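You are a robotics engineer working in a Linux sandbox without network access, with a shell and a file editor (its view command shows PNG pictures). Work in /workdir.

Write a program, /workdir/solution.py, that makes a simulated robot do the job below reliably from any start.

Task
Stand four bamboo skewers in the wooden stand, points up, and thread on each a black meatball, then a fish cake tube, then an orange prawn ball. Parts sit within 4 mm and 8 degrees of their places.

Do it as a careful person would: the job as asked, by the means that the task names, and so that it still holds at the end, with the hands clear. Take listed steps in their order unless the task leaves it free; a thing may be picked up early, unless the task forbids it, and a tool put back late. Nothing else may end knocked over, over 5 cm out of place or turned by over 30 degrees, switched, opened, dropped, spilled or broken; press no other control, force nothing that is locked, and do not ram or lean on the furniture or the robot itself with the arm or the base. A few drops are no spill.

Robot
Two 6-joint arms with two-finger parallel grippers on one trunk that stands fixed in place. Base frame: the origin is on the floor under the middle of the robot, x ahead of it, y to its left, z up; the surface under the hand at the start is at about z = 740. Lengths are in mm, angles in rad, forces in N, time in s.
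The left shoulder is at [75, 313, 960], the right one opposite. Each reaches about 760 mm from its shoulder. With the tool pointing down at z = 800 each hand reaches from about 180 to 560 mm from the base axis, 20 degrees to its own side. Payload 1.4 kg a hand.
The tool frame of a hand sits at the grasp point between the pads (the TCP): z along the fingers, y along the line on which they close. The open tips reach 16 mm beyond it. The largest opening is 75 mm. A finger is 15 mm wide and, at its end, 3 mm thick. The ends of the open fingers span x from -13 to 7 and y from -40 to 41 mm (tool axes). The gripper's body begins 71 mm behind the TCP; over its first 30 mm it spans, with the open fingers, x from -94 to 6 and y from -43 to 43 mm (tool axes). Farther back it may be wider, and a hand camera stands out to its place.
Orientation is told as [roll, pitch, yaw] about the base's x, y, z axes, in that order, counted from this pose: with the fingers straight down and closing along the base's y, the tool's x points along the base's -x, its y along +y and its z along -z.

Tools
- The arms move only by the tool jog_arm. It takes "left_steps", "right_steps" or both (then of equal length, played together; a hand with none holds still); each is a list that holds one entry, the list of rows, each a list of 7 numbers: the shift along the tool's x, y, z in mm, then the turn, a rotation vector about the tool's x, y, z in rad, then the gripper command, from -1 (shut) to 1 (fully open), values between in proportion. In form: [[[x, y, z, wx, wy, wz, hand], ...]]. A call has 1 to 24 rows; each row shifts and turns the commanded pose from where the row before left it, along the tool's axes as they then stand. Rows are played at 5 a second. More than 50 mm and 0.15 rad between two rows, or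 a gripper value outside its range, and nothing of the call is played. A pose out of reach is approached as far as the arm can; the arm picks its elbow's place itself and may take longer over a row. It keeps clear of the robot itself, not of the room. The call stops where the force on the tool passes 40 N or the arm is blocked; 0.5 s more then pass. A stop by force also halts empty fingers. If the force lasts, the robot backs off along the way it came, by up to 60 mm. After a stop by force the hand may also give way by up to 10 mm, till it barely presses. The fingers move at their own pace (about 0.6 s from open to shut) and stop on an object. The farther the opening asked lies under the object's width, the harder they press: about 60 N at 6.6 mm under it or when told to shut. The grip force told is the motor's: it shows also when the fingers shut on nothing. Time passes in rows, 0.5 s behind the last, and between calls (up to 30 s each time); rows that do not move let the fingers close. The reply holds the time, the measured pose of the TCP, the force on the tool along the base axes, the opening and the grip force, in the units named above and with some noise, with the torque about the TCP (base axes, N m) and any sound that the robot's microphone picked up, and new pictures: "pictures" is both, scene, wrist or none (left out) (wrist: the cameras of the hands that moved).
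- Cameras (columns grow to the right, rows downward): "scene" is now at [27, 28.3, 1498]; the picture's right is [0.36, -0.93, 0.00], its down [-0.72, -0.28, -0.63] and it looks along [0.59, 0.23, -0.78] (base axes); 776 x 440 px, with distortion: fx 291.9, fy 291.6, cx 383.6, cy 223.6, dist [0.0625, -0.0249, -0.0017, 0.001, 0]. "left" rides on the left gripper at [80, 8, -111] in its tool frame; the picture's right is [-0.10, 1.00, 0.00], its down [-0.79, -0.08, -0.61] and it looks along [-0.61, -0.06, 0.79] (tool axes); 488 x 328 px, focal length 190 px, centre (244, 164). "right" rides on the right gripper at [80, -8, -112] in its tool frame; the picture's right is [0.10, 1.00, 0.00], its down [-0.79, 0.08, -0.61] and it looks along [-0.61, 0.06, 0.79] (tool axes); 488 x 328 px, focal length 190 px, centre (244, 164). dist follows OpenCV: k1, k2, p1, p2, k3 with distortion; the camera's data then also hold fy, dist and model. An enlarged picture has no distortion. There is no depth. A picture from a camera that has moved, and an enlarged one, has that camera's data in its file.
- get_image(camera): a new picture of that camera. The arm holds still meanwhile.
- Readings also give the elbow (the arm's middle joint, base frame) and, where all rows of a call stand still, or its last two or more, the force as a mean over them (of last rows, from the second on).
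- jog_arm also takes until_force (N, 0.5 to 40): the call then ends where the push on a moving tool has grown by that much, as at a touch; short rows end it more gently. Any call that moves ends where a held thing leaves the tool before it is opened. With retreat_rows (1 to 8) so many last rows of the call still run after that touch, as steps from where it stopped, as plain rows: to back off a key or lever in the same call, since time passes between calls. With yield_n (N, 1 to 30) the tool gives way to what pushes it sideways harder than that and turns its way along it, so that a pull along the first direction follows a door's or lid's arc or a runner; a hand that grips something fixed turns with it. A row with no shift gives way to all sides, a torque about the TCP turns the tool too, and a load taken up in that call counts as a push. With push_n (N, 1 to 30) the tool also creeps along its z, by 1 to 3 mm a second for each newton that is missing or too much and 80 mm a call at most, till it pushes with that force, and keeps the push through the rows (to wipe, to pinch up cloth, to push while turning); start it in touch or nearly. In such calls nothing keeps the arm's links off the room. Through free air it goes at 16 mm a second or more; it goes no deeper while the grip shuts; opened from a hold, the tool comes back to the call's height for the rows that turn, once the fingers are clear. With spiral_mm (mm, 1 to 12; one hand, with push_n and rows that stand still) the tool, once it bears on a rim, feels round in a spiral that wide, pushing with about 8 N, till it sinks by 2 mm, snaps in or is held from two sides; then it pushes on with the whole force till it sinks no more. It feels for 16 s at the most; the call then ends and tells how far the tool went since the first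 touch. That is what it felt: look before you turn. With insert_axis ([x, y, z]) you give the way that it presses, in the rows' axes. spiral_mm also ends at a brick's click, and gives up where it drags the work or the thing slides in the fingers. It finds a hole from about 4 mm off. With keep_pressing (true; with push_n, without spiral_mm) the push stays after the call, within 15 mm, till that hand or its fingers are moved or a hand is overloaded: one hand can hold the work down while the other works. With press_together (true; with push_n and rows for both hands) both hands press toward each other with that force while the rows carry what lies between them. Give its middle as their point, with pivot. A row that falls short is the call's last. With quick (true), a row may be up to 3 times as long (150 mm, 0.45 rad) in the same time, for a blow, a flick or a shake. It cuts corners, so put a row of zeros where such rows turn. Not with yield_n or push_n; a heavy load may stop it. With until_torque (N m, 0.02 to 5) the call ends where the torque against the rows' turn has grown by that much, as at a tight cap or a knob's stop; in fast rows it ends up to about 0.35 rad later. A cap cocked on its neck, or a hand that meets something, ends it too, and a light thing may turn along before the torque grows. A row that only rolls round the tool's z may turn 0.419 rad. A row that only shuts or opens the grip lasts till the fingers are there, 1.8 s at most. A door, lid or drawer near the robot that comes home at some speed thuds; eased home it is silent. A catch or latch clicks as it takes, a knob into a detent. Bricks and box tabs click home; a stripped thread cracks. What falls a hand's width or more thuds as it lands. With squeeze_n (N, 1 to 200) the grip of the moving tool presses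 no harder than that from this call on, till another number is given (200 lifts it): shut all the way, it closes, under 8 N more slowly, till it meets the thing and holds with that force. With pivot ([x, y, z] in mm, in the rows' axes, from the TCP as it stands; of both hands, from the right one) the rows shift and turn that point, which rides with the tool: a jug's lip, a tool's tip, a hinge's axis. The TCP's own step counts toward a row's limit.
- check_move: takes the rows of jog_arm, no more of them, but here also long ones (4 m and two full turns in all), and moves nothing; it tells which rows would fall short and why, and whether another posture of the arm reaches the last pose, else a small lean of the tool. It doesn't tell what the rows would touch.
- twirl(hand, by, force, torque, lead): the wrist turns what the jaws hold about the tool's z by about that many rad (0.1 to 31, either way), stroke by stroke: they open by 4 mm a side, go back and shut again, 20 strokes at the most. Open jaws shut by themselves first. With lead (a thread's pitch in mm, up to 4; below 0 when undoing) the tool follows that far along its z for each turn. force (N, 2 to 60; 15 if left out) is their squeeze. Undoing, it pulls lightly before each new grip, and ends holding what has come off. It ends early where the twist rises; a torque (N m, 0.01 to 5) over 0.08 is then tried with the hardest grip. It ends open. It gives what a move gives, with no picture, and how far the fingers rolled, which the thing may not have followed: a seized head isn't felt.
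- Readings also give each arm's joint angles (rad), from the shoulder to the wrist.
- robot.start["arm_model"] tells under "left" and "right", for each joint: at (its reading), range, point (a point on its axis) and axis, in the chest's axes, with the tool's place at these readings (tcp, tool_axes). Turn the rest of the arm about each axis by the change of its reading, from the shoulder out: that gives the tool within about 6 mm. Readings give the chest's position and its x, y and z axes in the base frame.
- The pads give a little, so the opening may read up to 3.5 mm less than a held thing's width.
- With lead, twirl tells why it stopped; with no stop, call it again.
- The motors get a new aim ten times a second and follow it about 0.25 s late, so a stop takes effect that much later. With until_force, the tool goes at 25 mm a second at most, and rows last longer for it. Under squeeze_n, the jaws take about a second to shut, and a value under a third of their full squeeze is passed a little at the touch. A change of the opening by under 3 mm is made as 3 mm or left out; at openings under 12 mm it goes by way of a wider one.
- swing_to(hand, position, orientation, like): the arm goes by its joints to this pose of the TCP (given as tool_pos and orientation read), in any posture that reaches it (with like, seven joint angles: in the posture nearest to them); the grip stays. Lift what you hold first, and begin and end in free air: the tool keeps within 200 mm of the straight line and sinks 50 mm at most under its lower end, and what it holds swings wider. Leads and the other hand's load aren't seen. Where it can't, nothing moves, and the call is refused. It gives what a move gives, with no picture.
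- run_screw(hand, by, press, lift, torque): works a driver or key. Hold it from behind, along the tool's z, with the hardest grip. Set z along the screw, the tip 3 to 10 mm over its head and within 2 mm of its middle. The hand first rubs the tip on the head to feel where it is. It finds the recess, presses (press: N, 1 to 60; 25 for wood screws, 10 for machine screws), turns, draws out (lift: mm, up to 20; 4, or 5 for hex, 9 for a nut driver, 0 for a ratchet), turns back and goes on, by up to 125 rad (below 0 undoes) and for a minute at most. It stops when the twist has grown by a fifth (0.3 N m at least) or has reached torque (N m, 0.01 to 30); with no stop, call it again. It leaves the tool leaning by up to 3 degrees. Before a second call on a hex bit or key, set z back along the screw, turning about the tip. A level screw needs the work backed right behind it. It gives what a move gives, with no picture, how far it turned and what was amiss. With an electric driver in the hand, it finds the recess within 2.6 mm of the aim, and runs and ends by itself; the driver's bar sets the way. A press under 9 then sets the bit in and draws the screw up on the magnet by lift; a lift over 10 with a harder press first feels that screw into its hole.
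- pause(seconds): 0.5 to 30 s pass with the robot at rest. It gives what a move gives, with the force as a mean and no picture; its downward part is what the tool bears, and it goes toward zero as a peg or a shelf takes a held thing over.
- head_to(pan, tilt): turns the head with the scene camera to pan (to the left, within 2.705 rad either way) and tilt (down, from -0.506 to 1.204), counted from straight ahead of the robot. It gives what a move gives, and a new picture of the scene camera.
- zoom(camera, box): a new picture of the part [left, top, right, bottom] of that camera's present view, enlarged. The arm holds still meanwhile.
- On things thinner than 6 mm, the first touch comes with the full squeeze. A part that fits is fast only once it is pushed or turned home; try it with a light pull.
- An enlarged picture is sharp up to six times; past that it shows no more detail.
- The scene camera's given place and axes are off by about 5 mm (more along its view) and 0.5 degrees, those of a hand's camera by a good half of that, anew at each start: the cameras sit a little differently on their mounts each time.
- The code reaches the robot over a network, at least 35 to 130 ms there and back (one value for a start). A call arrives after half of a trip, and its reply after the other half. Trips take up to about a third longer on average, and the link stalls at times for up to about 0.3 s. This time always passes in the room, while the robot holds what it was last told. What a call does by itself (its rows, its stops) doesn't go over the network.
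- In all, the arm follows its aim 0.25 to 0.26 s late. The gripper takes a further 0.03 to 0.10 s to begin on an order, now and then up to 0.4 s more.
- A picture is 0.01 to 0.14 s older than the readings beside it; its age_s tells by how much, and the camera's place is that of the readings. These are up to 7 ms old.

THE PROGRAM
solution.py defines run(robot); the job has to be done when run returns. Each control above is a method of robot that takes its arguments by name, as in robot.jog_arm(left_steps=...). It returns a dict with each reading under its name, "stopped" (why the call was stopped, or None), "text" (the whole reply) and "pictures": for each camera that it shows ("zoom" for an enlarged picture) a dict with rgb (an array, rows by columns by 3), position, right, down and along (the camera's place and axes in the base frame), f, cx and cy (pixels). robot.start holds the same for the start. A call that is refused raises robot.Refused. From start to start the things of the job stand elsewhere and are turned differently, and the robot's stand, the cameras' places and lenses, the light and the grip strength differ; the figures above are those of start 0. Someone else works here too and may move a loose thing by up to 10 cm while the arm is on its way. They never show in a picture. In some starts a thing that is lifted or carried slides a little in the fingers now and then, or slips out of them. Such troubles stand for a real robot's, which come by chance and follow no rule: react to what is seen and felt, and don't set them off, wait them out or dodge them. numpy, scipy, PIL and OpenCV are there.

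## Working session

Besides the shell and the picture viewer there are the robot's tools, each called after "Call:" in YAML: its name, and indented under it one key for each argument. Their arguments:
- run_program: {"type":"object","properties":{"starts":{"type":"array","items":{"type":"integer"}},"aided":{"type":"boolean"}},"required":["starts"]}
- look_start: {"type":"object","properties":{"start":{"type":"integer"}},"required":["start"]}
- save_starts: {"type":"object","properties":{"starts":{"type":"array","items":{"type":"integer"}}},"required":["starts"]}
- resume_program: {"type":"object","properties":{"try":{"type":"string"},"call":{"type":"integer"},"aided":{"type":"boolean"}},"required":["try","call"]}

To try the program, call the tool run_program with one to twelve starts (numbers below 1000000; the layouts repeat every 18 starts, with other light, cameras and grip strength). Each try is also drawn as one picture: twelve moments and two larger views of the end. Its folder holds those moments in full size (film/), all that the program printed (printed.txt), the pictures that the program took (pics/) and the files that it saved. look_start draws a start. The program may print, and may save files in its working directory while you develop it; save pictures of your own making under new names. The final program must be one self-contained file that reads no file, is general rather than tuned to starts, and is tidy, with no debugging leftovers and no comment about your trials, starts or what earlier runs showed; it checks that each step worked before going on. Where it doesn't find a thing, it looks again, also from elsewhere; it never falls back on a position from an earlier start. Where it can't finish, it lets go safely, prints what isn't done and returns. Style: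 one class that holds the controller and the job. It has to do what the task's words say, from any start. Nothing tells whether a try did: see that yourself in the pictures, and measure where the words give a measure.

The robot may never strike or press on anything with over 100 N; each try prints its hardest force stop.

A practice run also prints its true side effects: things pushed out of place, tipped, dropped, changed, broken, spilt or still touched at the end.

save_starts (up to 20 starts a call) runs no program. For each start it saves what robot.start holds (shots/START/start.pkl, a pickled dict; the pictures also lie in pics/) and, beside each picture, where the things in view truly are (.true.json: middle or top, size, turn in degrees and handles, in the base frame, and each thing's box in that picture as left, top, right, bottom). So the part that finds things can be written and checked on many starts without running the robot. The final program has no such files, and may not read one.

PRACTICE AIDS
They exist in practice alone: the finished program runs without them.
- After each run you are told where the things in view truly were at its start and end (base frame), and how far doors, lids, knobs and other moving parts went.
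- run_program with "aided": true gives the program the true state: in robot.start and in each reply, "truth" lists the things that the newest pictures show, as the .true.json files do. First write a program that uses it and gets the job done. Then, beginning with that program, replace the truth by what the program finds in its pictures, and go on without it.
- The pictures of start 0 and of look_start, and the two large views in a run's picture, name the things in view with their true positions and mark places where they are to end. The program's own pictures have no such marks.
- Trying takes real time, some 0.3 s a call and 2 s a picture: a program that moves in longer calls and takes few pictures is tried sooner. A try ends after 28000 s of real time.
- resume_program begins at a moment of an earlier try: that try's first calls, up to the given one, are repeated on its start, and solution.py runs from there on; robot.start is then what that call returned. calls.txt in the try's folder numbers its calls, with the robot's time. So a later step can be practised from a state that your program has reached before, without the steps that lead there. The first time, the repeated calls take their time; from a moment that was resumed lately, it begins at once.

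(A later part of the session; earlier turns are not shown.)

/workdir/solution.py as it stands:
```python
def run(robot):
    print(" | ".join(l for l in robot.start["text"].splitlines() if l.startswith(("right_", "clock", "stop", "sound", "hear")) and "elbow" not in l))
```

```bash
cd /workdir; cat > dev/grips.py <<'EOF'
import sys,re,glob,numpy as np
R={}
for d in sorted(sum([glob.glob(f'/workdir/runs/{r}*') for r in sys.argv[1:]],[])):
    try: L=open(d+'/log.txt').read().splitlines()
    except: continue
    for i,l in enumerate(L):
        m=re.search(r'close_on (\w+) ([a-z ]+)\[',l)
        if m and m[2]!='skewer':
            o=[]
            for k in L[i+1:i+45]:
                n=re.search(r'([\d.]+) c(\d+) +opening %s ([\d.]+) .*-> ([\d.]+) ([\d.]+)'%m[1],k)
                if n: o.append([float(x) for x in n.groups()])
                elif o and 'TEXT' not in k: break
            if len(o)>=2: R.setdefault(m[2],[]).append([o[0][2],o[0][3],o[0][4],o[1][2],o[1][3],o[1][4],o[1][0]-o[0][0],o[1][1]-o[0][1],len(o),int(d[-11:-8].strip('_') if d[-11:-8].strip('_').isdigit() else 0),int(d.split('start')[1])])
np.set_printoptions(precision=1,suppress=True,linewidth=200)
for k,v in R.items():
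    v=np.array(v);print(k,len(v),'cols: ask1 w1 f1 ask2 w2 f2 dt calls n')
    print(np.percentile(v[:,:9],[0,2,16,50,84,98,100],axis=0))
    print('lowest w1');print(v[np.argsort(v[:,1]-v[:,0])[:6]])
    print('shortest stroke');print(v[np.argsort(v[:,1]-v[:,4])[:6]])
EOF
python3 dev/grips.py 028 029 030 031 032 038 039 040 041; ls dev; ls runs | tr '\n' ' ' | cut -c1-900
```

```text
meatball 249 cols: ask1 w1 f1 ask2 w2 f2 dt calls n
[[27.5 27.   0.  24.9 23.8  0.3  0.7  1.   2. ]
 [27.5 27.1  0.  25.  23.9  0.5  0.7  1.   2. ]
 [27.5 27.3  0.  25.2 24.5  0.9  0.8  1.   2. ]
 [27.5 27.7  0.1 25.6 24.9  1.2  1.2  1.   2. ]
 [27.5 28.   0.2 25.9 25.2  1.7  1.3  1.   2. ]
 [27.5 28.1  0.7 26.  25.3  2.4  1.4  1.   2. ]
 [27.5 28.1  1.2 26.  25.4  3.   1.6  1.   5. ]]
lowest w1
[[27.5 27.   0.1 24.9 24.3  1.1  1.3  1.   2.  29.  36. ]
 [27.5 27.   0.2 24.9 24.5  1.5  1.5  1.   2.  31.  47. ]
 [27.5 27.   0.2 24.9 24.5  1.6  0.9  1.   2.  30.  44. ]
 [27.5 27.   0.1 24.9 23.9  2.3  1.3  1.   2.  38.  72. ]
 [27.5 27.1  0.  25.  24.3  0.9  0.7  1.   2.  28.  29. ]
 [27.5 27.1  0.1 25.  24.2  1.3  0.8  1.   2.  32.  54. ]]
shortest stroke
[[27.5 27.5  0.1 25.4 25.2  1.6  1.4  1.   2.  31.  51. ]
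 [27.5 27.1  0.  25.  24.6  1.4  1.3  1.   2.  28.  28. ]
 [27.5 27.5  0.  25.4 25.   1.1  0.8  1.   2.  31.  46. ]
 [27.5 27.   0.2 24.9 24.5  1.6  0.9  1.   2.  30.  44. ]
 [27.5 27.   0.2 24.9 24.5  1.5  1.5  1.   2.  31.  47. ]
 [27.5 27.5  0.  25.4 25.   2.   1.2  1.   2.  38.  73. ]]
fish cake tube 217 cols: ask1 w1 f1 ask2 w2 f2 dt calls n
[[23.  22.4  0.  20.3 19.8  0.3  0.7  1.   2. ]
 [23.  22.5  0.  20.4 19.8  0.7  0.8  1.   2. ]
 [23.  22.8  0.  20.7 20.   1.   0.8  1.   2. ]
 [23.  23.   0.1 20.9 20.3  1.4  1.3  1.   2. ]
 [23.  23.3  0.1 21.2 20.6  1.9  1.3  1.   2. ]
 [23.  23.5  0.2 21.4 20.8  2.7  1.4  1.   2. ]
 [23.  23.7  0.3 21.6 20.8  3.4  1.5  1.   5. ]]
lowest w1
[[23.  22.4  0.  20.3 19.9  2.7  1.3  1.   2.  39.  81. ]
 [23.  22.5  0.  20.4 19.8  1.5  1.3  1.   2.  28.  26. ]
 [23.  22.5  0.1 20.4 19.8  1.7  1.4  1.   2.  38.  71. ]
 [23.  22.5  0.  20.4 20.   1.3  0.8  1.   2.  31.  46. ]
 [23.  22.5  0.  20.4 19.8  1.2  1.3  1.   2.  40.  85. ]
 [23.  22.5  0.2 20.4 19.9  2.1  1.2  1.   2.  41.  91. ]]
shortest stroke
[[23.  22.6  0.1 20.5 20.3  1.8  1.4  1.   2.  39.  78. ]
 [23.  23.2  0.1 21.1 20.8  1.3  1.3  1.   2.  31.  49. ]
 [23.  23.2  0.1 21.1 20.8  1.6  1.2  1.   2.  30.  44. ]
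 [23.  23.1  0.1 21.  20.7  3.4  0.8  1.   2.  38.  70. ]
 [23.  22.9  0.3 20.8 20.4  1.6  1.3  1.   2.  30.  37. ]
 [23.  23.   0.  20.9 20.5  1.5  0.8  1.   2.  28.  26. ]]
prawn ball 256 cols: ask1 w1 f1 ask2 w2 f2 dt calls n
[[28.8 28.2  0.  26.1 25.5  0.   0.8  1.   2. ]
 [28.8 28.3  0.  26.2 25.6  0.1  0.8  1.   2. ]
 [28.8 28.5  0.  26.4 25.9  0.9  0.8  1.   2. ]
 [28.8 28.9  0.  26.8 26.2  1.7  1.3  1.   2. ]
 [28.8 29.1  0.1 27.  26.4  2.6  1.3  1.   2. ]
 [28.8 29.4  0.2 27.3 26.5  3.6  1.4  1.   5. ]
 [28.8 29.4  0.2 27.3 26.7  3.9  1.5  1.   5. ]]
lowest w1
[[28.8 28.2  0.1 26.1 25.8  1.7  1.3  1.   2.  31.  51. ]
 [28.8 28.2  0.  26.1 25.8  2.2  0.8  1.   2.  31.  46. ]
 [28.8 28.3  0.  26.2 26.   2.2  1.3  1.   2.  28.  28. ]
 [28.8 28.3  0.1 26.2 25.9  3.4  1.3  1.   2.  28.  31. ]
 [28.8 28.3  0.1 26.2 25.6  1.5  1.2  1.   2.  32.  53. ]
 [28.8 28.3  0.  26.2 25.8  2.8  1.3  1.   2.  31.  50. ]]
shortest stroke
[[28.8 28.5  0.1 26.4 26.3  2.7  0.8  1.   2.  29.  45. ]
 [28.8 28.4  0.1 26.3 26.1  3.   1.3  1.   2.  28.  32. ]
 [28.8 28.6  0.1 26.5 26.3  2.5  0.8  1.   2.  29.  40. ]
 [28.8 28.3  0.  26.2 26.   2.2  1.3  1.   2.  28.  28. ]
 [28.8 28.9  0.1 26.8 26.5  2.1  1.3  1.   2.  29.  33. ]
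 [28.8 28.4  0.  26.3 26.   3.1  1.3  1.   2.  29.  42. ]]
ba.py
base.py
bias.py
blobt.py
build.sh
curve.py
dips.py
ed.py
endtilt.py
fake.py
fault.py
feel.py
fing.pkl
fitk.py
ftest.py
ftest2.py
gaps.py
grips.py
hooks.py
kin.py
kinsim.py
kp.py
lean.py
lk.py
lookstat.py
mont.py
offs.py
p1.py
p2.py
p3.py
p4.py
pnp.py
pnp2.py
probe.py
reload.py
relook.py
shares.py
sights.py
slides.py
sum.py
t1.py
t2.py
t3.py
t4.py
t5.py
t6.py
tilts.py
vis.py
zz.py
002_start1 003_start1 004_start1 005_start1 005_start2 006_start0 006_start13 006_start16 006_start17 006_start3 006_start4 006_start6 006_start9 007_start16 008_start16 009_start6 010_start6 011_start16 011_start6 012_start6 013_start6 014_start16 015_start16 016_start16 017_start16 018_start0 018_start16 018_start6 018_start9 019_start0 020_start0 021_start0 022_start0 023_start0 023_start16 024_start0 025_start0 026_start0 026_start16 026_start4 026_start6 027_start19 027_start20 027_start21 027_start23 027_start25 027_start26 028_start26 028_start28 028_start29 028_start30 028_start31 028_start32 029_start33 029_start35 029_start36 029_start40 029_start42 029_start45 030_start37 030_start38 030_start39 030_start41 030_start43 030_start44 031_start46 031_start47 031_start48 031_start49 031_start50 031_start51 032_start52 032_start53 032_start54 032_start55 032_start56 032_start57 033_
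```

```bash
cd /workdir && ls && cat src/20_arm.py && cat src/01_const.py
```

```text
__pycache__
dev
main.py
pics
runs
shots
solution.py
src
start0
survey.py


class SkewerJob:
    """The controller and the job. A step that doesn't work raises RuntimeError."""

    # ------------------------------------------------------------------ arms and their errors

    def __init__(self, robot):
        self.robot = robot
        self.reply = robot.start
        self.troubles = (RuntimeError, ValueError, IndexError, cv2.error, robot.Refused)
        self.random = np.random.default_rng(0)
        self.arms = [self.describe_arm("left", 1), self.describe_arm("right", -1)]
        self.left, self.right = self.arms
        self.stand = self.holder = self.board = self.scene = self.scene_fix = None
        self.parts, self.skewers, self.doubted, self.clutter = [], [], [], np.zeros((0, 4))
        self.busy, self.surveyed = self.right, False

    def describe_arm(self, name, side):
        start = self.robot.start
        model = start["arm_model"][name]
        chest = pose(start["chest position"], np.transpose(start["chest axes"]))
        arm = Record(name=name, side=side, at=np.array(model["at"])[JOINTS], range=np.array(model["range"])[JOINTS],
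                     points=carry(chest, np.array(model["point"])[JOINTS]),
                     axes=unit(np.array(model["axis"])[JOINTS] @ chest[:3, :3].T),
                     home=chest @ pose(model["tcp"], turn(turn_vector(np.transpose(model["tool_axes"])))))
        arm.twists = np.zeros((6, 4, 4))
        arm.twists[:, :3, :3] = np.cross(np.eye(3), arm.axes[:, None])
        arm.twists[:, :3, 3] = np.cross(arm.points, arm.axes)
        arm.q, arm.play = arm.at.copy(), np.zeros(6)
        arm.errors, arm.covariance = ERROR_MEAN.copy(), np.diag(ERROR_SPREAD ** 2)
        arm.lag = np.outer([-1, 1], JOINT_LAG)
        arm.read = arm.command = self.read_pose(arm, start)
        arm.mount = inverse(arm.read) @ self.view_of(start["pictures"][name]).pose
        arm.tool_fix, arm.grip, arm.width, arm.load = np.eye(4), 1.0, FULL_OPENING, None
        arm.calibrated, arm.watch, arm.way_out, arm.aim, arm.shunned = False, None, None, None, []
        arm.finger_views, arm.whole, arm.hold, arm.bound_for = [], None, None, None
        arm.aside = pose([250, 470 * side, 1000], tool_axes(28 * DEG * side, 0))
        return arm

    @staticmethod
    def read_pose(arm, reply):
        axes = Rotation.from_euler("xyz", reply[arm.name + "_orientation"]).as_matrix() @ TOOL_DOWN
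        return pose(reply[arm.name + "_tool_pos"], axes)

    @staticmethod
    def chain(arm, q):
        """The tool's pose and the joints' points and axes, for one or many sets of joint angles."""
        angle = (q - arm.at)[..., None, None]
        steps = np.eye(4) + np.sin(angle) * arm.twists + (1 - np.cos(angle)) * (arm.twists @ arm.twists)
        frames = [steps[..., 0, :, :]]
        for joint in range(1, 6):
            frames.append(frames[-1] @ steps[..., joint, :, :])
        frames = np.stack(frames, -3)
        points = (frames[..., :3, :3] @ arm.points[..., None])[..., 0] + frames[..., :3, 3]
        return frames[..., 5, :, :] @ arm.home, points, (frames[..., :3, :3] @ arm.axes[..., None])[..., 0]

    @staticmethod
    def jacobian(point, points, axes):
        return np.swapaxes(np.concatenate([np.cross(axes, point[..., None, :] - points), axes], -1), -1, -2)

    def solve(self, arm, targets, q=None):
        """Joint angles for tool poses, and how far (rad) they stay from a limit or a straight elbow."""
        targets = np.asarray(targets)
        if q is None:
            q = np.tile([0.0, 0.7, 1.3, 0.3, np.pi / 2, 0.0], targets.shape[:-2] + (1,))
            q[..., 0] = bearing(carry(targets, WRIST) - arm.points[0]) * np.sign(arm.axes[0, 2])
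        weights = np.array([1, 1, 1, 200, 200, 200.0])
        for _ in range(25):
            tool, points, axes = self.chain(arm, q)
            error = difference(targets, tool) * weights
            if np.abs(error).max() < 0.02:
                break
            slope = self.jacobian(tool[..., :3, 3], points, axes) * weights[:, None]
            across = np.swapaxes(slope, -1, -2)
            step = np.linalg.solve(across @ slope + 20 * np.eye(6), across @ error[..., None])[..., 0]
            q = q + step * np.minimum(1, 0.4 / np.maximum(np.abs(step).max(-1, keepdims=True), 1e-9))
            q[..., 2] = np.maximum(q[..., 2], STRAIGHT_ELBOW + 0.03)
        margin = np.minimum(q - arm.range[:, 0], arm.range[:, 1] - q).min(-1)
        margin = np.minimum(margin, (q[..., 2] - STRAIGHT_ELBOW) / 2)
        return q, np.where(np.abs(error).max(-1) < 0.5, margin, -1.0)

    def bend(self, arm, q, play, errors):
        """What takes the read pose of the camera at these joint angles to its true pose."""
        offset, sag, slack, base, local, mount = errors.reshape(6, 6)
        tool, points, axes = self.chain(arm, q)
        hand = carry(tool, [-40, 0, -85])[..., None, :]
        masses = np.concatenate([(points[..., 1:3, :] + points[..., 2:4, :]) / 2, points[..., 4:, :], hand], -2)
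        borne = np.triu(np.ones((6, 5)), -1) * LINK_WEIGHTS
        levers = borne @ masses - borne.sum(1)[:, None] * points
        torque = np.sum(axes * np.cross(levers, -UP), -1) / 1000
        bent = self.chain(arm, q + offset + sag * torque + slack * play)[0]
        shoulder = pose(arm.points[0])
        bent = nudged(nudged(shoulder, base) @ inverse(shoulder) @ bent, local)
        return bent @ arm.mount @ nudged(np.eye(4), mount) @ inverse(tool @ arm.mount)

    def tool(self, arm):
        """The true pose of the tool, as well as it is known."""
        return self.bend(arm, arm.q, arm.play, arm.errors) @ arm.read @ arm.tool_fix

    def joints_for(self, arm, target, q=None):
        """The joint readings at which the tool truly has the target pose, and their margin."""
        q, margin = self.solve(arm, target, q)
        for _ in range(2):
            fix = self.bend(arm, q, np.clip(arm.play + (q - arm.q) / PLAY_WIDTH, -1, 1), arm.errors)
            q, margin = self.solve(arm, inverse(fix) @ target @ inverse(arm.tool_fix), q)
        return q, margin

    def take_readings(self, reply):
        self.reply = reply
        for arm in self.arms:
            arm.width = reply[arm.name + "_gripper_width"]
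            self.follow(arm, self.read_pose(arm, reply), np.array(reply[arm.name + "_joint angles"])[JOINTS])
            self.carry_load(arm)

    def carry_load(self, arm):
        if arm.load is not None:
            arm.load.pose = self.tool(arm) @ arm.hold

    def follow(self, arm, read, seed):
        """Take a new read pose; the part of the error that is local fades with the way gone."""
        q = self.solve(arm, read, seed)[0]
        step = difference(read, arm.read)
        keep = np.exp(-(np.linalg.norm(step[:3]) + 200 * np.linalg.norm(step[3:])) / 120)
        fade = np.ones(36)
        fade[LOCAL] = keep
        arm.errors = arm.errors * fade
        arm.covariance = arm.covariance * np.outer(fade, fade) + np.diag((1 - fade ** 2) * ERROR_SPREAD ** 2)
        arm.play = np.clip(arm.play + (q - arm.q) / PLAY_WIDTH, -1, 1)
        arm.q, arm.read = q, read

    # ------------------------------------------------------------------ motion

    def play_rows(self, arm, commands, rest=0, **options):
        """Send the arm through commanded poses. Returns whether it ran to the end."""
        poses, last = [], arm.command
        for command in commands:
            step = difference(command, last)
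            count = int(max(np.linalg.norm(step[:3]) / 45, np.linalg.norm(step[3:]) / 0.14)) + 1
            poses += [nudged(last, step * k / count) for k in range(1, count + 1)]
            last = command
        poses += [last] * rest
        for first in range(0, len(poses), 24):
            rows = []
            for command in poses[first:first + 24]:
                step = inverse(arm.command) @ command
                rows.append(np.r_[np.round(step[:3, 3], 4), np.round(turn_vector(step[:3, :3]), 6), arm.grip].tolist())
                arm.command = command
            self.take_readings(self.robot.jog_arm(**{arm.name + "_steps": [rows]}, **options))
            if self.reply["stopped"]:
                arm.command = arm.read
                return False
            if "out of reach" in self.reply["text"] or np.linalg.norm(arm.read[:3, 3] - arm.command[:3, 3]) > 45:
                self.stay(arm)
                return False
        return True

    def stay(self, arm):
        """Make the place where an arm is its commanded one."""
        keys = ("_tool_pos", "_orientation", "_joint angles")
        position, orientation, like = (self.reply[arm.name + key] for key in keys)
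        arm.command = arm.read
        self.take_readings(self.robot.swing_to(hand=arm.name, position=position, orientation=orientation, like=like))

    def drive(self, arm, path):
        """Move through joint angles, commanding each joint ahead by what its friction costs."""
        lead = self.solve(arm, arm.command, arm.q)[0] - arm.q
        last, commands, sense = arm.q, [], np.zeros(6)
        for q in path:
            moving = np.abs(q - last) > 0.0007
            sense = np.where(moving, np.sign(q - last), sense)
            wanted = np.where(sense > 0, arm.lag[1], np.where(sense < 0, arm.lag[0], lead))
            if not commands and np.abs(wanted - lead).max() > 0.008:
                commands.append(last + lead + 0.75 * (wanted - lead))
            last = np.where(moving, q, last)
            commands.append(last + wanted)
        commands = np.clip(commands, arm.range[:, 0] + 0.01, arm.range[:, 1] - 0.01)
        commands[:, 2] = np.maximum(commands[:, 2], STRAIGHT_ELBOW + 0.05)
        offset = arm.command @ inverse(self.chain(arm, arm.q + lead)[0])
        done = self.play_rows(arm, list(offset @ self.chain(arm, commands)[0]), 1)
        if done:
            for joint in np.flatnonzero(sense):
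                side = int(sense[joint] > 0)
                surplus = commands[-1, joint] - arm.q[joint] - arm.lag[side, joint]
                arm.lag[side, joint] += 0.35 * np.clip(surplus, -0.012, 0.012)
        return done

    def move(self, arm, path):
        """Drive along a path, and go on where it is told that the load is gone while the fingers still feel it."""
        for _ in range(3):
            if self.drive(arm, path):
                return
            if "left the tool" not in (self.reply["stopped"] or "") or not self.feels_load(arm):
                break
            path = path[np.linalg.norm(path - arm.q, axis=1).argmin():]
        raise RuntimeError(f"the {arm.name} arm didn't get through ({self.reply['stopped'] or 'it fell short'})")

    def glide(self, arm, target, step=12.0):
        """Move the tool straight to a true pose, step mm a row."""
        arm.aim, path = target, between(self.tool(arm), target, step)
        q, margin = self.joints_for(arm, path, np.tile(arm.q, (len(path), 1)))
        if margin.min() < 0.005:
            raise RuntimeError(f"the {arm.name} hand can't reach {np.round(target[:3, 3])}")
        self.move(arm, q)

    def joint_motions(self, arm, point):
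        """How a point of the tool moves with each joint, in columns."""
        return self.jacobian(carry(arm.read, point), *self.chain(arm, arm.q)[1:])[:3]

    def settle(self, arm, point, goal, allowed, way=UP, tries=9):
        """Bring a point of the tool to the goal, within so many mm ahead, sideways and up along the way.

        As few and as light joints as possible make the steps, since the heavy ones stick and slip.
        Returns whether it got there.
        """
        for attempt in range(tries + 1):
            tool = self.tool(arm)
            side = unit(tool[:3, 1] * [1, 1, 0])
            frame = inverse(np.transpose([np.cross(side, UP), side, way / way[2]]) * allowed)
            error = frame @ (goal - carry(tool, point))
            if np.abs(error).max() <= 1 or attempt == tries:
                return np.abs(error).max() <= 1
            slope = frame @ self.joint_motions(arm, point)
            for joints in ([3], [4], [3, 4], [1], [1, 3, 4], [2, 3, 4], [0, 1, 2, 3]):
                step = np.zeros(6)
                step[joints] = np.linalg.lstsq(slope[:, joints], error, rcond=None)[0]
                if np.abs(error - slope @ step).max() < 0.6 and np.abs(step).max() < 0.025:
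                    break
            self.move(arm, [arm.q + step])

    def enter(self, arm, point, goal, depth, allowed):
        """Lower a point of the tool through the goal by the shoulder alone, whose arc is true to a hair.

        Returns whether the point could be lined up for it.
        """
        arc = self.joint_motions(arm, point)[:, 1]
        self.settle(arm, point, goal + 11 * arc / arc[2], (2 * allowed, 2 * allowed, 3), arc, tries=2)
        if not self.settle(arm, point, goal + 6 * arc / arc[2], (allowed, allowed, 2), arc):
            return False
        for _ in range(3):
            way_left = carry(self.tool(arm), point)[2] - goal[2] + depth
            if way_left > 0.3 * depth:
                self.move(arm, arm.q - np.outer([0.5, 1], np.eye(6)[1] * min(way_left, depth + 7) / arc[2]))
        return True

    def set_opening(self, arm, opening, squeeze=FULL_SQUEEZE):
        arm.grip = float(np.clip(2 * opening / FULL_OPENING - 1, -1, 1))
        for _ in range(3):
            self.play_rows(arm, [], 1, squeeze_n=squeeze)
            if abs(arm.width - opening) < 1.5 or (arm.width > opening and self.feels_load(arm)):
                break

    def feels_load(self, arm):
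        return self.reply[arm.name + "_finger_force"] > LEAST_HOLD and arm.width > 1.0

    def grip(self, arm, kind, by_ends):
        """Close the fingers on a thing of this kind. Returns whether they feel it.

        Soft food is taken with the gripper's least stroke from just outside it. That stroke is made
        in full when less is asked, so the fingers end beyond their aim and press no further.
        """
        if kind is SKEWER:
            self.set_opening(arm, 0.0, SKEWER_SQUEEZE)
            return self.feels_load(arm)
        width = kind.grip + by_ends * 2 * (kind.half - kind.radius)
        for narrower in (0.0, 0.5, 1.0):
            self.set_opening(arm, width + LEAST_STROKE - narrower)
            self.set_opening(arm, arm.width - 0.7 * LEAST_STROKE)
            if self.feels_load(arm):
                return True
            self.set_opening(arm, kind.opening)
        return False

# The arms.
FULL_OPENING = 75.0
FULL_SQUEEZE = 200.0
SKEWER_SQUEEZE = 15.0
LEAST_STROKE = 3.0
LEAST_HOLD = 0.4
TRUNK = np.array([[-300.0, -420.0, 0.0], [178.0, 420.0, 865.0]])
CLEARANCES = (16.0, 14.0, 10.0, 6.0)
STRAIGHT_ELBOW = 0.24
BENT_ELBOW = 0.6
WRIST = np.array([-45.0, 0.0, -185.0])
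WRIST_REACH = 600.0
JOINT_LAG = np.array([0.007, 0.021, 0.013, 0.014, 0.007, 0.009])
LINK_WEIGHTS = np.array([13.7, 9.8, 4.4, 3.9, 6.9])
SLACK = np.array([0.14, 0.05, 0.02, 0.02, 0.1, 0.07]) * DEG
PLAY_WIDTH = 0.003

# An arm's errors, six of each: joint offsets, sag per N m, gear slack, the shoulder's pose,
# what is left at the present place, and the camera's mount.
LOCAL = slice(24, 30)
ERROR_MEAN = np.r_[np.zeros(12), -SLACK, np.zeros(18)]
ERROR_SPREAD = np.r_[np.array([1.2, 1.2, 1.2, 2.2, 2.5, 4.0]) * DEG,
                     np.array([0.01, 0.08, 0.1, 0.4, 1.2, 0.3]) * DEG,
                     np.full(6, 0.04 * DEG),
                     8, 8, 8, np.array([0.7, 1.3, 0.7]) * DEG,
                     0.45, 0.45, 0.4, np.full(3, 0.08 * DEG),
                     3, 3, 3, np.full(3, 0.35 * DEG)]

# The hand in its tool frame. A finger is told by rows of z, front x, back x and thickness.
FINGER = np.array([[15.5, -6, 5, 2.4], [-12, -31, 6, 6.5], [-32, -50, 7, 14.5], [-43, -62, 7.5, 19],
                   [-52, -90, 8, 23], [-66, -94, 8, 24]])
FINGERTIP = np.array([4.3, 1.6, 14.9])
GRASP = np.array([-1.0, 0.0, 7.5])

# Seeing: how far cameras and skewers may be from their given poses, and the grids that are searched.
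SCENE_SPREAD = np.r_[5, 5, 8, np.full(3, 0.5 * DEG)]
MOUNT_SPREAD = np.r_[4, 4, 4, np.full(3, 0.3 * DEG)]
LEAN_PIVOT = np.array([0.0, 0.0, 12.0])
LEAN_SPREAD = np.diag([0.6, 0.6, 0.8, 2 * DEG, 2 * DEG, 1 * DEG])
PROFILE_STEP = 0.1
MAP_STEP = 2.0
TABLE_MAP = ((-400, 190), (-640, 640))
DIRECTIONS = np.array([[np.sqrt(1 - z * z) * np.cos(2.39996 * k), np.sqrt(1 - z * z) * np.sin(2.39996 * k), z]
                       for k, z in enumerate((np.arange(3000) + 0.5) / 3000)])

# The job. A calibration pose is a swing and a tilt (degrees), a distance from the stand's middle and a height.
CALIBRATION_POSES = ((0, 15, 110, 960), (0, 40, 130, 900), (-20, 25, 90, 900), (25, 30, 90, 890),
                     (0, 48, 70, 880), (0, 10, 100, 870))
THREADING_TILTS = np.arange(15, 61, 5) * DEG
ALL_TILTS = np.arange(-30, 56, 5) * DEG
SKEWER_GRIP = np.array([0.0, 0.0, 88.0])
GRIP_TOLERANCES = ((2.0, 1.0, 2.0), (3.0, 1.3, 3.3))
MOST_LEAN = 1.0 * DEG
MOST_OFFSET = 3.5
MOST_STEPS = 110
MOST_TROUBLES = 14
```

```bash
cd /workdir && cat src/60_handle.py && cat dev/build.sh && cat dev/grips.py
```

```text
    # ------------------------------------------------------------------ gripping and letting go

    def approach(self, arm, thing, point, axes, way_in):
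        """Travel to where the hand comes at a point of a thing from, with the other arm watching."""
        self.watch(self.other(arm))
        self.busy = arm
        target = gripping(carry(thing.pose, point) + way_in, axes)
        if abs(arm.width - thing.kind.opening) > 3:
            self.set_opening(arm, thing.kind.opening)
        self.travel(arm, target)
        arm.way_out = target

    def sight(self, arm, thing, point):
        """Find a thing anew in the hand's own picture, so that the two agree. Returns the picture."""
        self.look(arm)
        if thing.kind is SKEWER:
            view = self.look_closely(arm, carry(thing.pose, point), 80)
            place, share = self.fit_thing(thing, [view], np.diag([1.5, 1.5, 1.0, 0.8 * DEG, 0.8 * DEG, 0]), LEAN_PIVOT)
        else:
            view = self.look_closely(arm, thing.pose[:3, 3], 35)
            place, share = self.fit_thing(thing, [view], np.diag([2.0, 2.0, 1.5, 0, 0, 0]))
        if share < (0.68 if thing.kind is TUBE else 0.5):
            raise RuntimeError(f"the {thing.kind.name} is no longer where it was seen")
        thing.pose = place
        return view

    def close_on(self, arm, thing, point, axes):
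        """Bring the pads about a point of a thing, and grip it gently."""
        self.glide(arm, gripping(carry(thing.pose, point) + 3 * UP, axes))
        self.sight(arm, thing, point)
        if not any(self.settle(arm, GRASP, carry(thing.pose, point), allowed, tries=5) for allowed in GRIP_TOLERANCES):
            raise RuntimeError(f"the {arm.name} hand didn't come to rest at the {thing.kind.name}")
        hold = inverse(self.tool(arm)) @ thing.pose
        axes, by_ends = hold[:3, :3], abs(hold[1, 2]) > 0.9
        if not self.grip(arm, thing.kind, by_ends):
            self.set_opening(arm, thing.kind.opening)
            raise RuntimeError(f"the {arm.name} fingers don't feel the {thing.kind.name}")
        if thing.kind.body is not BALL and not by_ends:
            axes = turn_onto(axes[:, 2], unit(axes[:, 2] * [1, 0, 1])) @ axes
        arm.load, arm.hold = thing, pose(carry(hold, point) * [1, 0, 1] - axes @ point, axes)
        self.carry_load(arm)

    def let_go(self, arm):
        self.set_opening(arm, arm.load.kind.opening)
        arm.load = None

    def draw_back(self, arm):
        """Leave a tight spot by the way that the hand came in."""
        way_out, arm.way_out = arm.way_out, None
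        if way_out is not None:
            self.glide(arm, way_out, 8)

    def close_views(self, arm, point, half_width):
        """A point as the arm's own camera and that of the watching arm see it."""
        self.look(arm)
        return [self.look_closely(eye, point, half_width) for eye in (arm, self.other(arm))]

    def measure_load(self, arm, views):
        """Find how the load sits between the fingers, in which it may have slid or turned."""
        thing, side = arm.load, self.tool(arm)[:3, 1]
        across = unit(np.cross(side, thing.pose[:3, 2]))
        axes = np.transpose([across, side, np.cross(across, side)])
        shifts, turns = (2, 0.8, 2), (0, 5 * (thing.kind is TUBE), 0)
        if thing.kind is SKEWER:
            shifts, turns = (2, 0.8, 10), (1, 3, 3)
        spread = block_diag(axes * shifts, axes * turns * DEG)
        pivot, best, most = carry(inverse(arm.hold), GRASP), None, 0.45 if self.feels_load(arm) else 0.58
        for turned, wider in ((0, 1), (0, 3), (0, 2), (5, 2), (-5, 2), (10, 2), (-10, 2), (15, 2), (-15, 2)):
            turning = pose(GRASP, turn([0, turned * turns[1] * DEG, 0])) @ pose(-GRASP)
            thing.pose = self.tool(arm) @ turning @ arm.hold
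            place, share = self.fit_thing(thing, views, wider * spread, pivot)
            if share - 0.04 * (wider - 1) - 0.005 * abs(turned) > most:
                best, most = place, share
            if most > 0.75:
                break
        if best is not None:
            arm.hold = inverse(self.tool(arm)) @ best
        self.carry_load(arm)
        if best is None:
            raise RuntimeError(f"the {thing.kind.name} doesn't show in the {arm.name} hand")

    def check_load(self, arm):
        """A load that is held too lightly to be felt must show in the hand's picture."""
        if not self.feels_load(arm):
            self.look(arm)
            self.measure_load(arm, [self.look_closely(arm, arm.load.pose[:3, 3], 60)])

    def forget_load(self, arm):
        self.skewers = [skewer for skewer in self.skewers if skewer is not arm.load]
        self.parts = [part for part in self.parts if part is not arm.load]
        arm.load = None

    # ------------------------------------------------------------------ skewers

    @staticmethod
    def slot_visits(slot, hold):
        """Tool poses with a skewer over a slot and in it, and after letting go."""
        inside = slot @ inverse(hold)
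        return [shifted(inside, 42 * UP), inside, shifted(inside, 40 * np.cross(UP, inside[..., :3, 1]))]

    def fetch_skewer(self):
        """Draw a skewer from the holder with a grip that suits a free slot."""
        grips = tool_axes(np.arange(-50, 61, 5) * DEG, np.arange(30, 56, 5) * DEG).reshape(-1, 3, 3)
        waiting = [skewer for skewer in self.skewers if skewer.slot is None]
        for (_, slot), skewer, arm in product(self.free_slots(), waiting, (self.right, self.left)):
            holds = inverse(gripping(carry(skewer.pose, SKEWER_GRIP), grips)) @ skewer.pose
            visits = self.slot_visits(slot, holds) + self.slot_visits(skewer.pose, holds)
            scores = self.rate(arm, visits, SKEWER.opening, self.things(skewer))
            if scores.max() > 0:
                break
        else:
            raise RuntimeError("no further skewer is within reach")
        axes = grips[scores.argmax()]
        self.approach(arm, skewer, SKEWER_GRIP, axes, 40 * np.cross(UP, axes[:, 1]))
        self.sight(arm, skewer, SKEWER_GRIP)
        self.close_on(arm, skewer, SKEWER_GRIP, axes)
        arm.way_out = shifted(self.tool(arm), 42 * UP)
        self.draw_back(arm)
        self.check_load(arm)

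    def insert_skewer(self, arm, slot):
        """Stand the held skewer in a slot and let go of it."""
        skewer = arm.load
        self.travel(arm, shifted(slot, 50 * UP) @ inverse(arm.hold))
        self.watch(self.other(arm))
        rim = slot[:3, 3] + (STAND[1, 2] - STAND_FLOOR) * UP
        for _ in range(6):
            self.draw_back(arm)
            self.glide(arm, shifted(slot, 41 * UP) @ inverse(arm.hold), 7)
            arm.way_out = self.tool(arm)
            self.measure_load(arm, self.close_views(arm, carry(skewer.pose, TIP / 2), 115))
            askew = np.linalg.norm(difference(skewer.pose, slot)[3:]) > 2.5 * DEG
            if askew or not self.enter(arm, arm.hold[:3, 3], rim, 6, 0.7):
                continue
            self.measure_load(arm, self.close_views(arm, carry(skewer.pose, TIP / 2), 115))
            if skewer.pose[2, 3] < rim[2] - 2.5 and np.linalg.norm((skewer.pose[:3, 3] - rim)[:2]) < 3:
                break
        else:
            raise RuntimeError("the skewer didn't go into its slot")
        for height in (11, 2):
            self.glide(arm, shifted(slot, height * UP) @ inverse(arm.hold), 4)
        self.settle(arm, carry(arm.hold, SKEWER_GRIP), carry(slot, SKEWER_GRIP) + 1.5 * UP, (1.0, 1.0, 2.0), tries=4)
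        self.let_go(arm)
        skewer.pose, arm.way_out = slot, self.slot_visits(slot, arm.hold)[-1]
        self.draw_back(arm)
        if not self.measure_skewer(skewer, self.close_views(arm, carry(slot, TIP / 2), 115), slot):
            raise RuntimeError("the skewer doesn't show in its slot")

    def stand_skewer(self, arm, slots):
        """Stand the held skewer in the first of these slots that it can reach."""
        for index, slot in slots:
            either_way = slot @ pose(axes=turn([0 * UP, np.pi * UP]))
            scores = self.rate(arm, self.slot_visits(either_way, arm.hold), SKEWER.opening, self.things())
            if scores.max() > 0:
                skewer = arm.load
                self.insert_skewer(arm, either_way[scores.argmax()])
                skewer.slot = index
                return
        raise RuntimeError("no free slot is within reach with the skewer as it is held")

    # ------------------------------------------------------------------ food

    @staticmethod
    def way_in(axes):
        return 45 * UP + 15 * np.cross(UP, axes[..., 1])

    @staticmethod
    def headings(arm, point):
        return bearing(point - arm.points[0]) + np.arange(-84, 85, 12) * DEG

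    @staticmethod
    def is_upright(part):
        return abs(part.pose[2, 2]) > np.cos(10 * DEG)

    @staticmethod
    def upright_tilt(axis):
        """The tool's tilt at which a held axis, given in the tool frame, is upright."""
        return (np.arctan2(axis[..., 0], axis[..., 2]) + 75 * DEG) % np.pi - 75 * DEG

    def rate_grips(self, arm, part, tilts, things, makeshift=False):
        """Scores and tool axes of the grips across a part's hole, by tilt and heading.

        A makeshift grip takes a lying tube by its ends, and a ball from any side.
        """
        centre = part.pose[:3, 3] + 1.5 * UP
        headings = bearing(part.pose[:3, 2]) + np.array([0, np.pi]) + makeshift * np.pi / 2
        if self.is_upright(part) or (makeshift and part.kind is not TUBE):
            headings = self.headings(arm, centre)
        grips = tool_axes(headings, tilts)
        visits = [gripping(centre, grips), gripping(centre + self.way_in(grips), grips)]
        return self.rate(arm, visits, FOOD_OPENING, things, centre[2] - 10), grips

    def rate_threading(self, arm, skewer, kind, tilts):
        """Scores and tool axes of the ways to thread a kind of food on a skewer, by tilt and heading."""
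        tip = carry(skewer.pose, TIP)
        grips = tool_axes(self.headings(arm, tip)[3:-3], tilts)
        visits = [gripping(tip + height * UP, grips) for height in (38, kind.release - TIP[2])]
        return self.rate(arm, visits, FOOD_OPENING, self.things(skewer, *self.food_on(skewer))), grips

    def rests_flat(self, part):
        """Whether a part stands upright, and not propped against the board's edge."""
        gap = box_distance(BOARD, carry(inverse(self.board), part.pose[:3, 3]))
        return self.is_upright(part) and (part.pose[2, 3] > BOARD_Z + 8 or gap > part.kind.radius + 1.2)

    def skewers_to_be(self):
        return self.standing() + [Record(kind=SKEWER, pose=slot, slot=index) for index, slot in self.free_slots()]

    def threading_scores(self, skewers, kind=TUBE):
        """For each arm and tilt, how well it can thread on the hardest of these skewers."""
        return [np.min([self.rate_threading(arm, skewer, kind, THREADING_TILTS)[0].max(1) for skewer in skewers], 0)
                for arm in self.arms]

    def plan_threading(self, part, threading_scores):
        """The best arm and grip for threading a part, with all skewers standing. Its score is 0 if there is none."""
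        best = Record(score=0.0)
        for arm, limits in zip(self.arms, threading_scores):
            tilts = THREADING_TILTS[limits > 0]
            if len(tilts) and self.rests_flat(part):
                scores, grips = self.rate_grips(arm, part, tilts, self.things(part) + self.skewers_to_be())
                scores = np.minimum(scores, limits[limits > 0, None]) + 0.05 * scores
                scores *= 1 - 0.2 * np.abs(tilts[:, None] - 35 * DEG) + 0.02 * (arm is self.busy)
                if scores.max() > best.score:
                    best = Record(score=scores.max(), arm=arm, part=part, axes=grips.reshape(-1, 3, 3)[scores.argmax()])
        return best

    def plan_moving(self, part):
        """The same for setting a part down elsewhere, upright if it can."""
        best = Record(score=0.0)
        for makeshift, arm in product((False, True), self.arms):
            scores, grips = self.rate_grips(arm, part, ALL_TILTS, self.things(part), makeshift)
            needed = self.upright_tilt(part.pose[:3, 2] @ grips)
            scores *= 0.001 if makeshift else np.exp(-np.maximum(np.abs(needed - 15 * DEG) - 30 * DEG, 0) / (15 * DEG))
            if scores.max() > best.score:
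                best = Record(score=scores.max(), arm=arm, part=part, axes=grips.reshape(-1, 3, 3)[scores.argmax()])
        return best

    def fetch_food(self, plan, skewer):
        """Pick a part up for a skewer, or for setting it down again if that is None.

        If a closer look shows its hole to lie otherwise than thought, it is left for a new plan.
        """
        arm, part, axes = plan.arm, plan.part, plan.axes
        point = 1.5 * part.pose[2, :3]
        self.approach(arm, part, point, axes, self.way_in(axes))
        axis = part.pose[:3, 2]
        self.doubted.append(part.pose[:3, 3])
        self.orient(part, self.sight(arm, part, point))
        if abs(axis @ part.pose[:3, 2]) > np.cos(15 * DEG) or len(part.views) > 4:
            self.close_on(arm, part, 1.5 * part.pose[2, :3], axes)
            arm.bound_for = None if skewer is None else skewer.slot
            self.draw_back(arm)
            self.check_load(arm)
        self.doubted.pop()
        arm.way_out, part.sure = None, True

    def free_spots(self, arm):
        """Level places, the handiest first, with nothing near them."""
        spots = carry(self.board, np.mgrid[-260:100:20, -400:401:20, 0:1].reshape(3, -1).T)
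        spots[:, 2] = self.floor_under(spots)
        rings = spots[:, None] + 32 * np.array([turn(UP * angle)[:, 0] for angle in np.arange(8) * np.pi / 4])
        free = np.all(self.floor_under(rings) == spots[:, 2:], 1) & (spots[:, 2] <= BOARD_Z)
        balls = np.vstack([self.clutter, *map(self.placed_spheres, self.things())])
        free &= np.all(cdist(spots, balls[:, :3]) - balls[:, 3] > 45, 1)
        free &= ~self.behind_fixtures(self.scene, spots, 25)
        spots = spots[free]
        cost = np.abs(np.linalg.norm((spots - arm.points[0])[:, :2], axis=1) - 430)
        return spots[np.argsort(cost + 0.3 * np.linalg.norm(spots - self.stand[:3, 3], axis=1))]

    def plan_setting_down(self, arm):
        """Where the held part can be set down, upright if it can, and the tool's pose for it."""
        part, needed = arm.load, self.upright_tilt(arm.hold[:3, 2])
        tilts = sorted([needed, *ALL_TILTS], key=lambda tilt: (abs(tilt - 12 * DEG) > 45 * DEG, abs(tilt - needed)))
        threading_scores = self.threading_scores(self.skewers_to_be())
        for tilt, spot in product(tilts[:8], self.free_spots(arm)[:120:4]):
            placed = Record(kind=part.kind, pose=pose(spot + part.kind.half * UP))
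            scores, grips = self.rate_grips(arm, placed, tilt, self.things())
            if scores.max() > 0.8 and self.plan_threading(placed, threading_scores).score > 0.8:
                axes = grips[scores.argmax()]
                return pose(placed.pose[:3, 3] + UP - axes @ arm.hold[:3, 3], axes)
        raise RuntimeError(f"there is no place to set the {part.kind.name} down")

    def set_down(self, arm):
        """Set the held part down where it can be picked up for threading."""
        target = self.plan_setting_down(arm)
        self.travel(arm, shifted(target, self.way_in(target[:3, :3])))
        arm.way_out = self.tool(arm)
        self.look(arm)
        self.check_load(arm)
        self.glide(arm, shifted(target, 5 * UP), 8)
        centre = arm.load.pose[:3, 3]
        rest = np.r_[centre[:2], self.floor_under(centre) + arm.load.kind.half + 0.5]
        self.settle(arm, arm.hold[:3, 3], rest, (4, 4, 1.0), tries=3)
        self.let_go(arm)
        self.draw_back(arm)

    @staticmethod
    def carrying(arm, centre, axes):
        """The tool's pose, with axes near these, at which the held part is upright and has this centre."""
        held = axes @ arm.hold[:3, 2]
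        axes = turn_onto(held * np.sign(held[2]), UP) @ axes
        return pose(centre - axes @ arm.hold[:3, 3], axes)

    def sight_threading(self, arm, skewer):
        """Find the held part and the skewer in the same pictures. Returns the part's centre in the skewer's frame."""
        views = self.close_views(arm, carry(skewer.pose, TIP), 70)
        self.measure_load(arm, views)
        if not self.measure_skewer(skewer, views, self.slots()[skewer.slot]):
            raise RuntimeError("the skewer is no longer where it was seen")
        return carry(inverse(skewer.pose), arm.load.pose[:3, 3])

    def thread(self, arm, skewer):
        """Slip the held part over a skewer's point and bring it to its seat. Returns whether it went on."""
        part, misses = arm.load, 0
        for _ in range(6):
            tilt = self.upright_tilt(arm.hold[:3, 2])
            scores, grips = self.rate_threading(arm, skewer, part.kind, tilt)
            if scores.max() == 0 or np.abs(THREADING_TILTS - tilt).min() > 8 * DEG or misses == 2:
                break
            axes = grips[scores.argmax()]
            self.travel(arm, self.carrying(arm, carry(skewer.pose, TIP) + 38 * UP, axes))
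            self.watch(self.other(arm))
            self.glide(arm, self.carrying(arm, carry(skewer.pose, TIP) + 28 * UP, axes), 7)
            arm.way_out = self.tool(arm)
            self.sight_threading(arm, skewer)
            mouth = carry(arm.hold, -part.kind.half * np.sign(part.pose[2, 2]) * UP)
            if abs(part.pose[2, 2]) > np.cos(6 * DEG) and self.enter(arm, mouth, carry(skewer.pose, TIP), 11, 1.0):
                centre = self.sight_threading(arm, skewer)
                if np.linalg.norm(centre[:2]) < 4 and centre[2] < TIP[2] + part.kind.half - 6:
                    self.glide(arm, self.carrying(arm, carry(skewer.pose, TIP) - 12 * UP, axes), 4)
                    self.seat(arm, skewer, skewer.pose[:3, 3])
                    return True
                misses += 1
            self.draw_back(arm)
        return False

    def seat(self, arm, skewer, foot):
        """Bring the part on a skewer down over a point at the skewer's foot, let go of it and see that it sits."""
        part, slot, axes = arm.load, self.slots()[skewer.slot], self.tool(arm)[:3, :3]
        goal = foot + part.kind.release * UP
        for height in np.linspace(part.pose[2, 3] - goal[2], 0, int(abs(part.pose[2, 3] - goal[2]) / 14) + 2)[1:]:
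            self.glide(arm, self.carrying(arm, goal + (height + 1) * UP, axes), 4)
        self.measure_load(arm, self.close_views(arm, part.pose[:3, 3], 50))
        self.settle(arm, arm.hold[:3, 3], goal, (0.7, 0.9, 1.5), tries=5)
        self.let_go(arm)
        part.skewer, part.pose = skewer, skewer.pose @ pose(part.kind.seat * UP)
        arm.way_out = shifted(self.tool(arm), 65 * UP)
        self.draw_back(arm)
        views = self.close_views(arm, carry(slot, 95 * UP), 90)
        self.measure_skewer(skewer, views, slot)
        if not self.is_seated(part, views):
            raise RuntimeError(f"the {part.kind.name} doesn't show in its seat")

    def straighten(self, skewer):
        """Take a full skewer that leans by its last part, and set it upright with that as a counterweight."""
        part = max(self.food_on(skewer), key=lambda part: part.kind.seat)
        choices = [(arm, *self.rate_threading(arm, skewer, part.kind, THREADING_TILTS[2:6])) for arm in self.arms]
        arm, scores, grips = max(choices, key=lambda choice: choice[1].max())
        if scores.max() == 0:
            raise RuntimeError("a skewer that leans is not within reach")
        axes = grips.reshape(-1, 3, 3)[scores.argmax()]
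        self.approach(arm, part, np.zeros(3), axes, 65 * UP)
        self.watch(self.other(arm))
        self.sight(arm, part, np.zeros(3))
        self.close_on(arm, part, np.zeros(3), axes)
        part.skewer, arm.bound_for = None, skewer.slot
        self.seat(arm, skewer, skewer.pose[:3, 3] - HOLE_PLAY * unit(skewer.pose[:3, 2] * [1, 1, 0]))
#!/bin/bash
# build.sh [extra files appended]
cd /workdir; cat src/[0-9]*.py > main.py; cat main.py "$@" > solution.py; python3 -m py_compile solution.py
import sys,re,glob,numpy as np
R={}
for d in sorted(sum([glob.glob(f'/workdir/runs/{r}*') for r in sys.argv[1:]],[])):
    try: L=open(d+'/log.txt').read().splitlines()
    except: continue
    for i,l in enumerate(L):
        m=re.search(r'close_on (\w+) ([a-z ]+)\[',l)
        if m and m[2]!='skewer':
            o=[]
            for k in L[i+1:i+45]:
                n=re.search(r'([\d.]+) c(\d+) +opening %s ([\d.]+) .*-> ([\d.]+) ([\d.]+)'%m[1],k)
                if n: o.append([float(x) for x in n.groups()])
                elif o and 'TEXT' not in k: break
            if len(o)>=2: R.setdefault(m[2],[]).append([o[0][2],o[0][3],o[0][4],o[1][2],o[1][3],o[1][4],o[1][0]-o[0][0],o[1][1]-o[0][1],len(o),int(d[-11:-8].strip('_') if d[-11:-8].strip('_').isdigit() else 0),int(d.split('start')[1])])
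np.set_printoptions(precision=1,suppress=True,linewidth=200)
for k,v in R.items():
    v=np.array(v);print(k,len(v),'cols: ask1 w1 f1 ask2 w2 f2 dt calls n')
    print(np.percentile(v[:,:9],[0,2,16,50,84,98,100],axis=0))
    print('lowest w1');print(v[np.argsort(v[:,1]-v[:,0])[:6]])
    print('shortest stroke');print(v[np.argsort(v[:,1]-v[:,4])[:6]])
```

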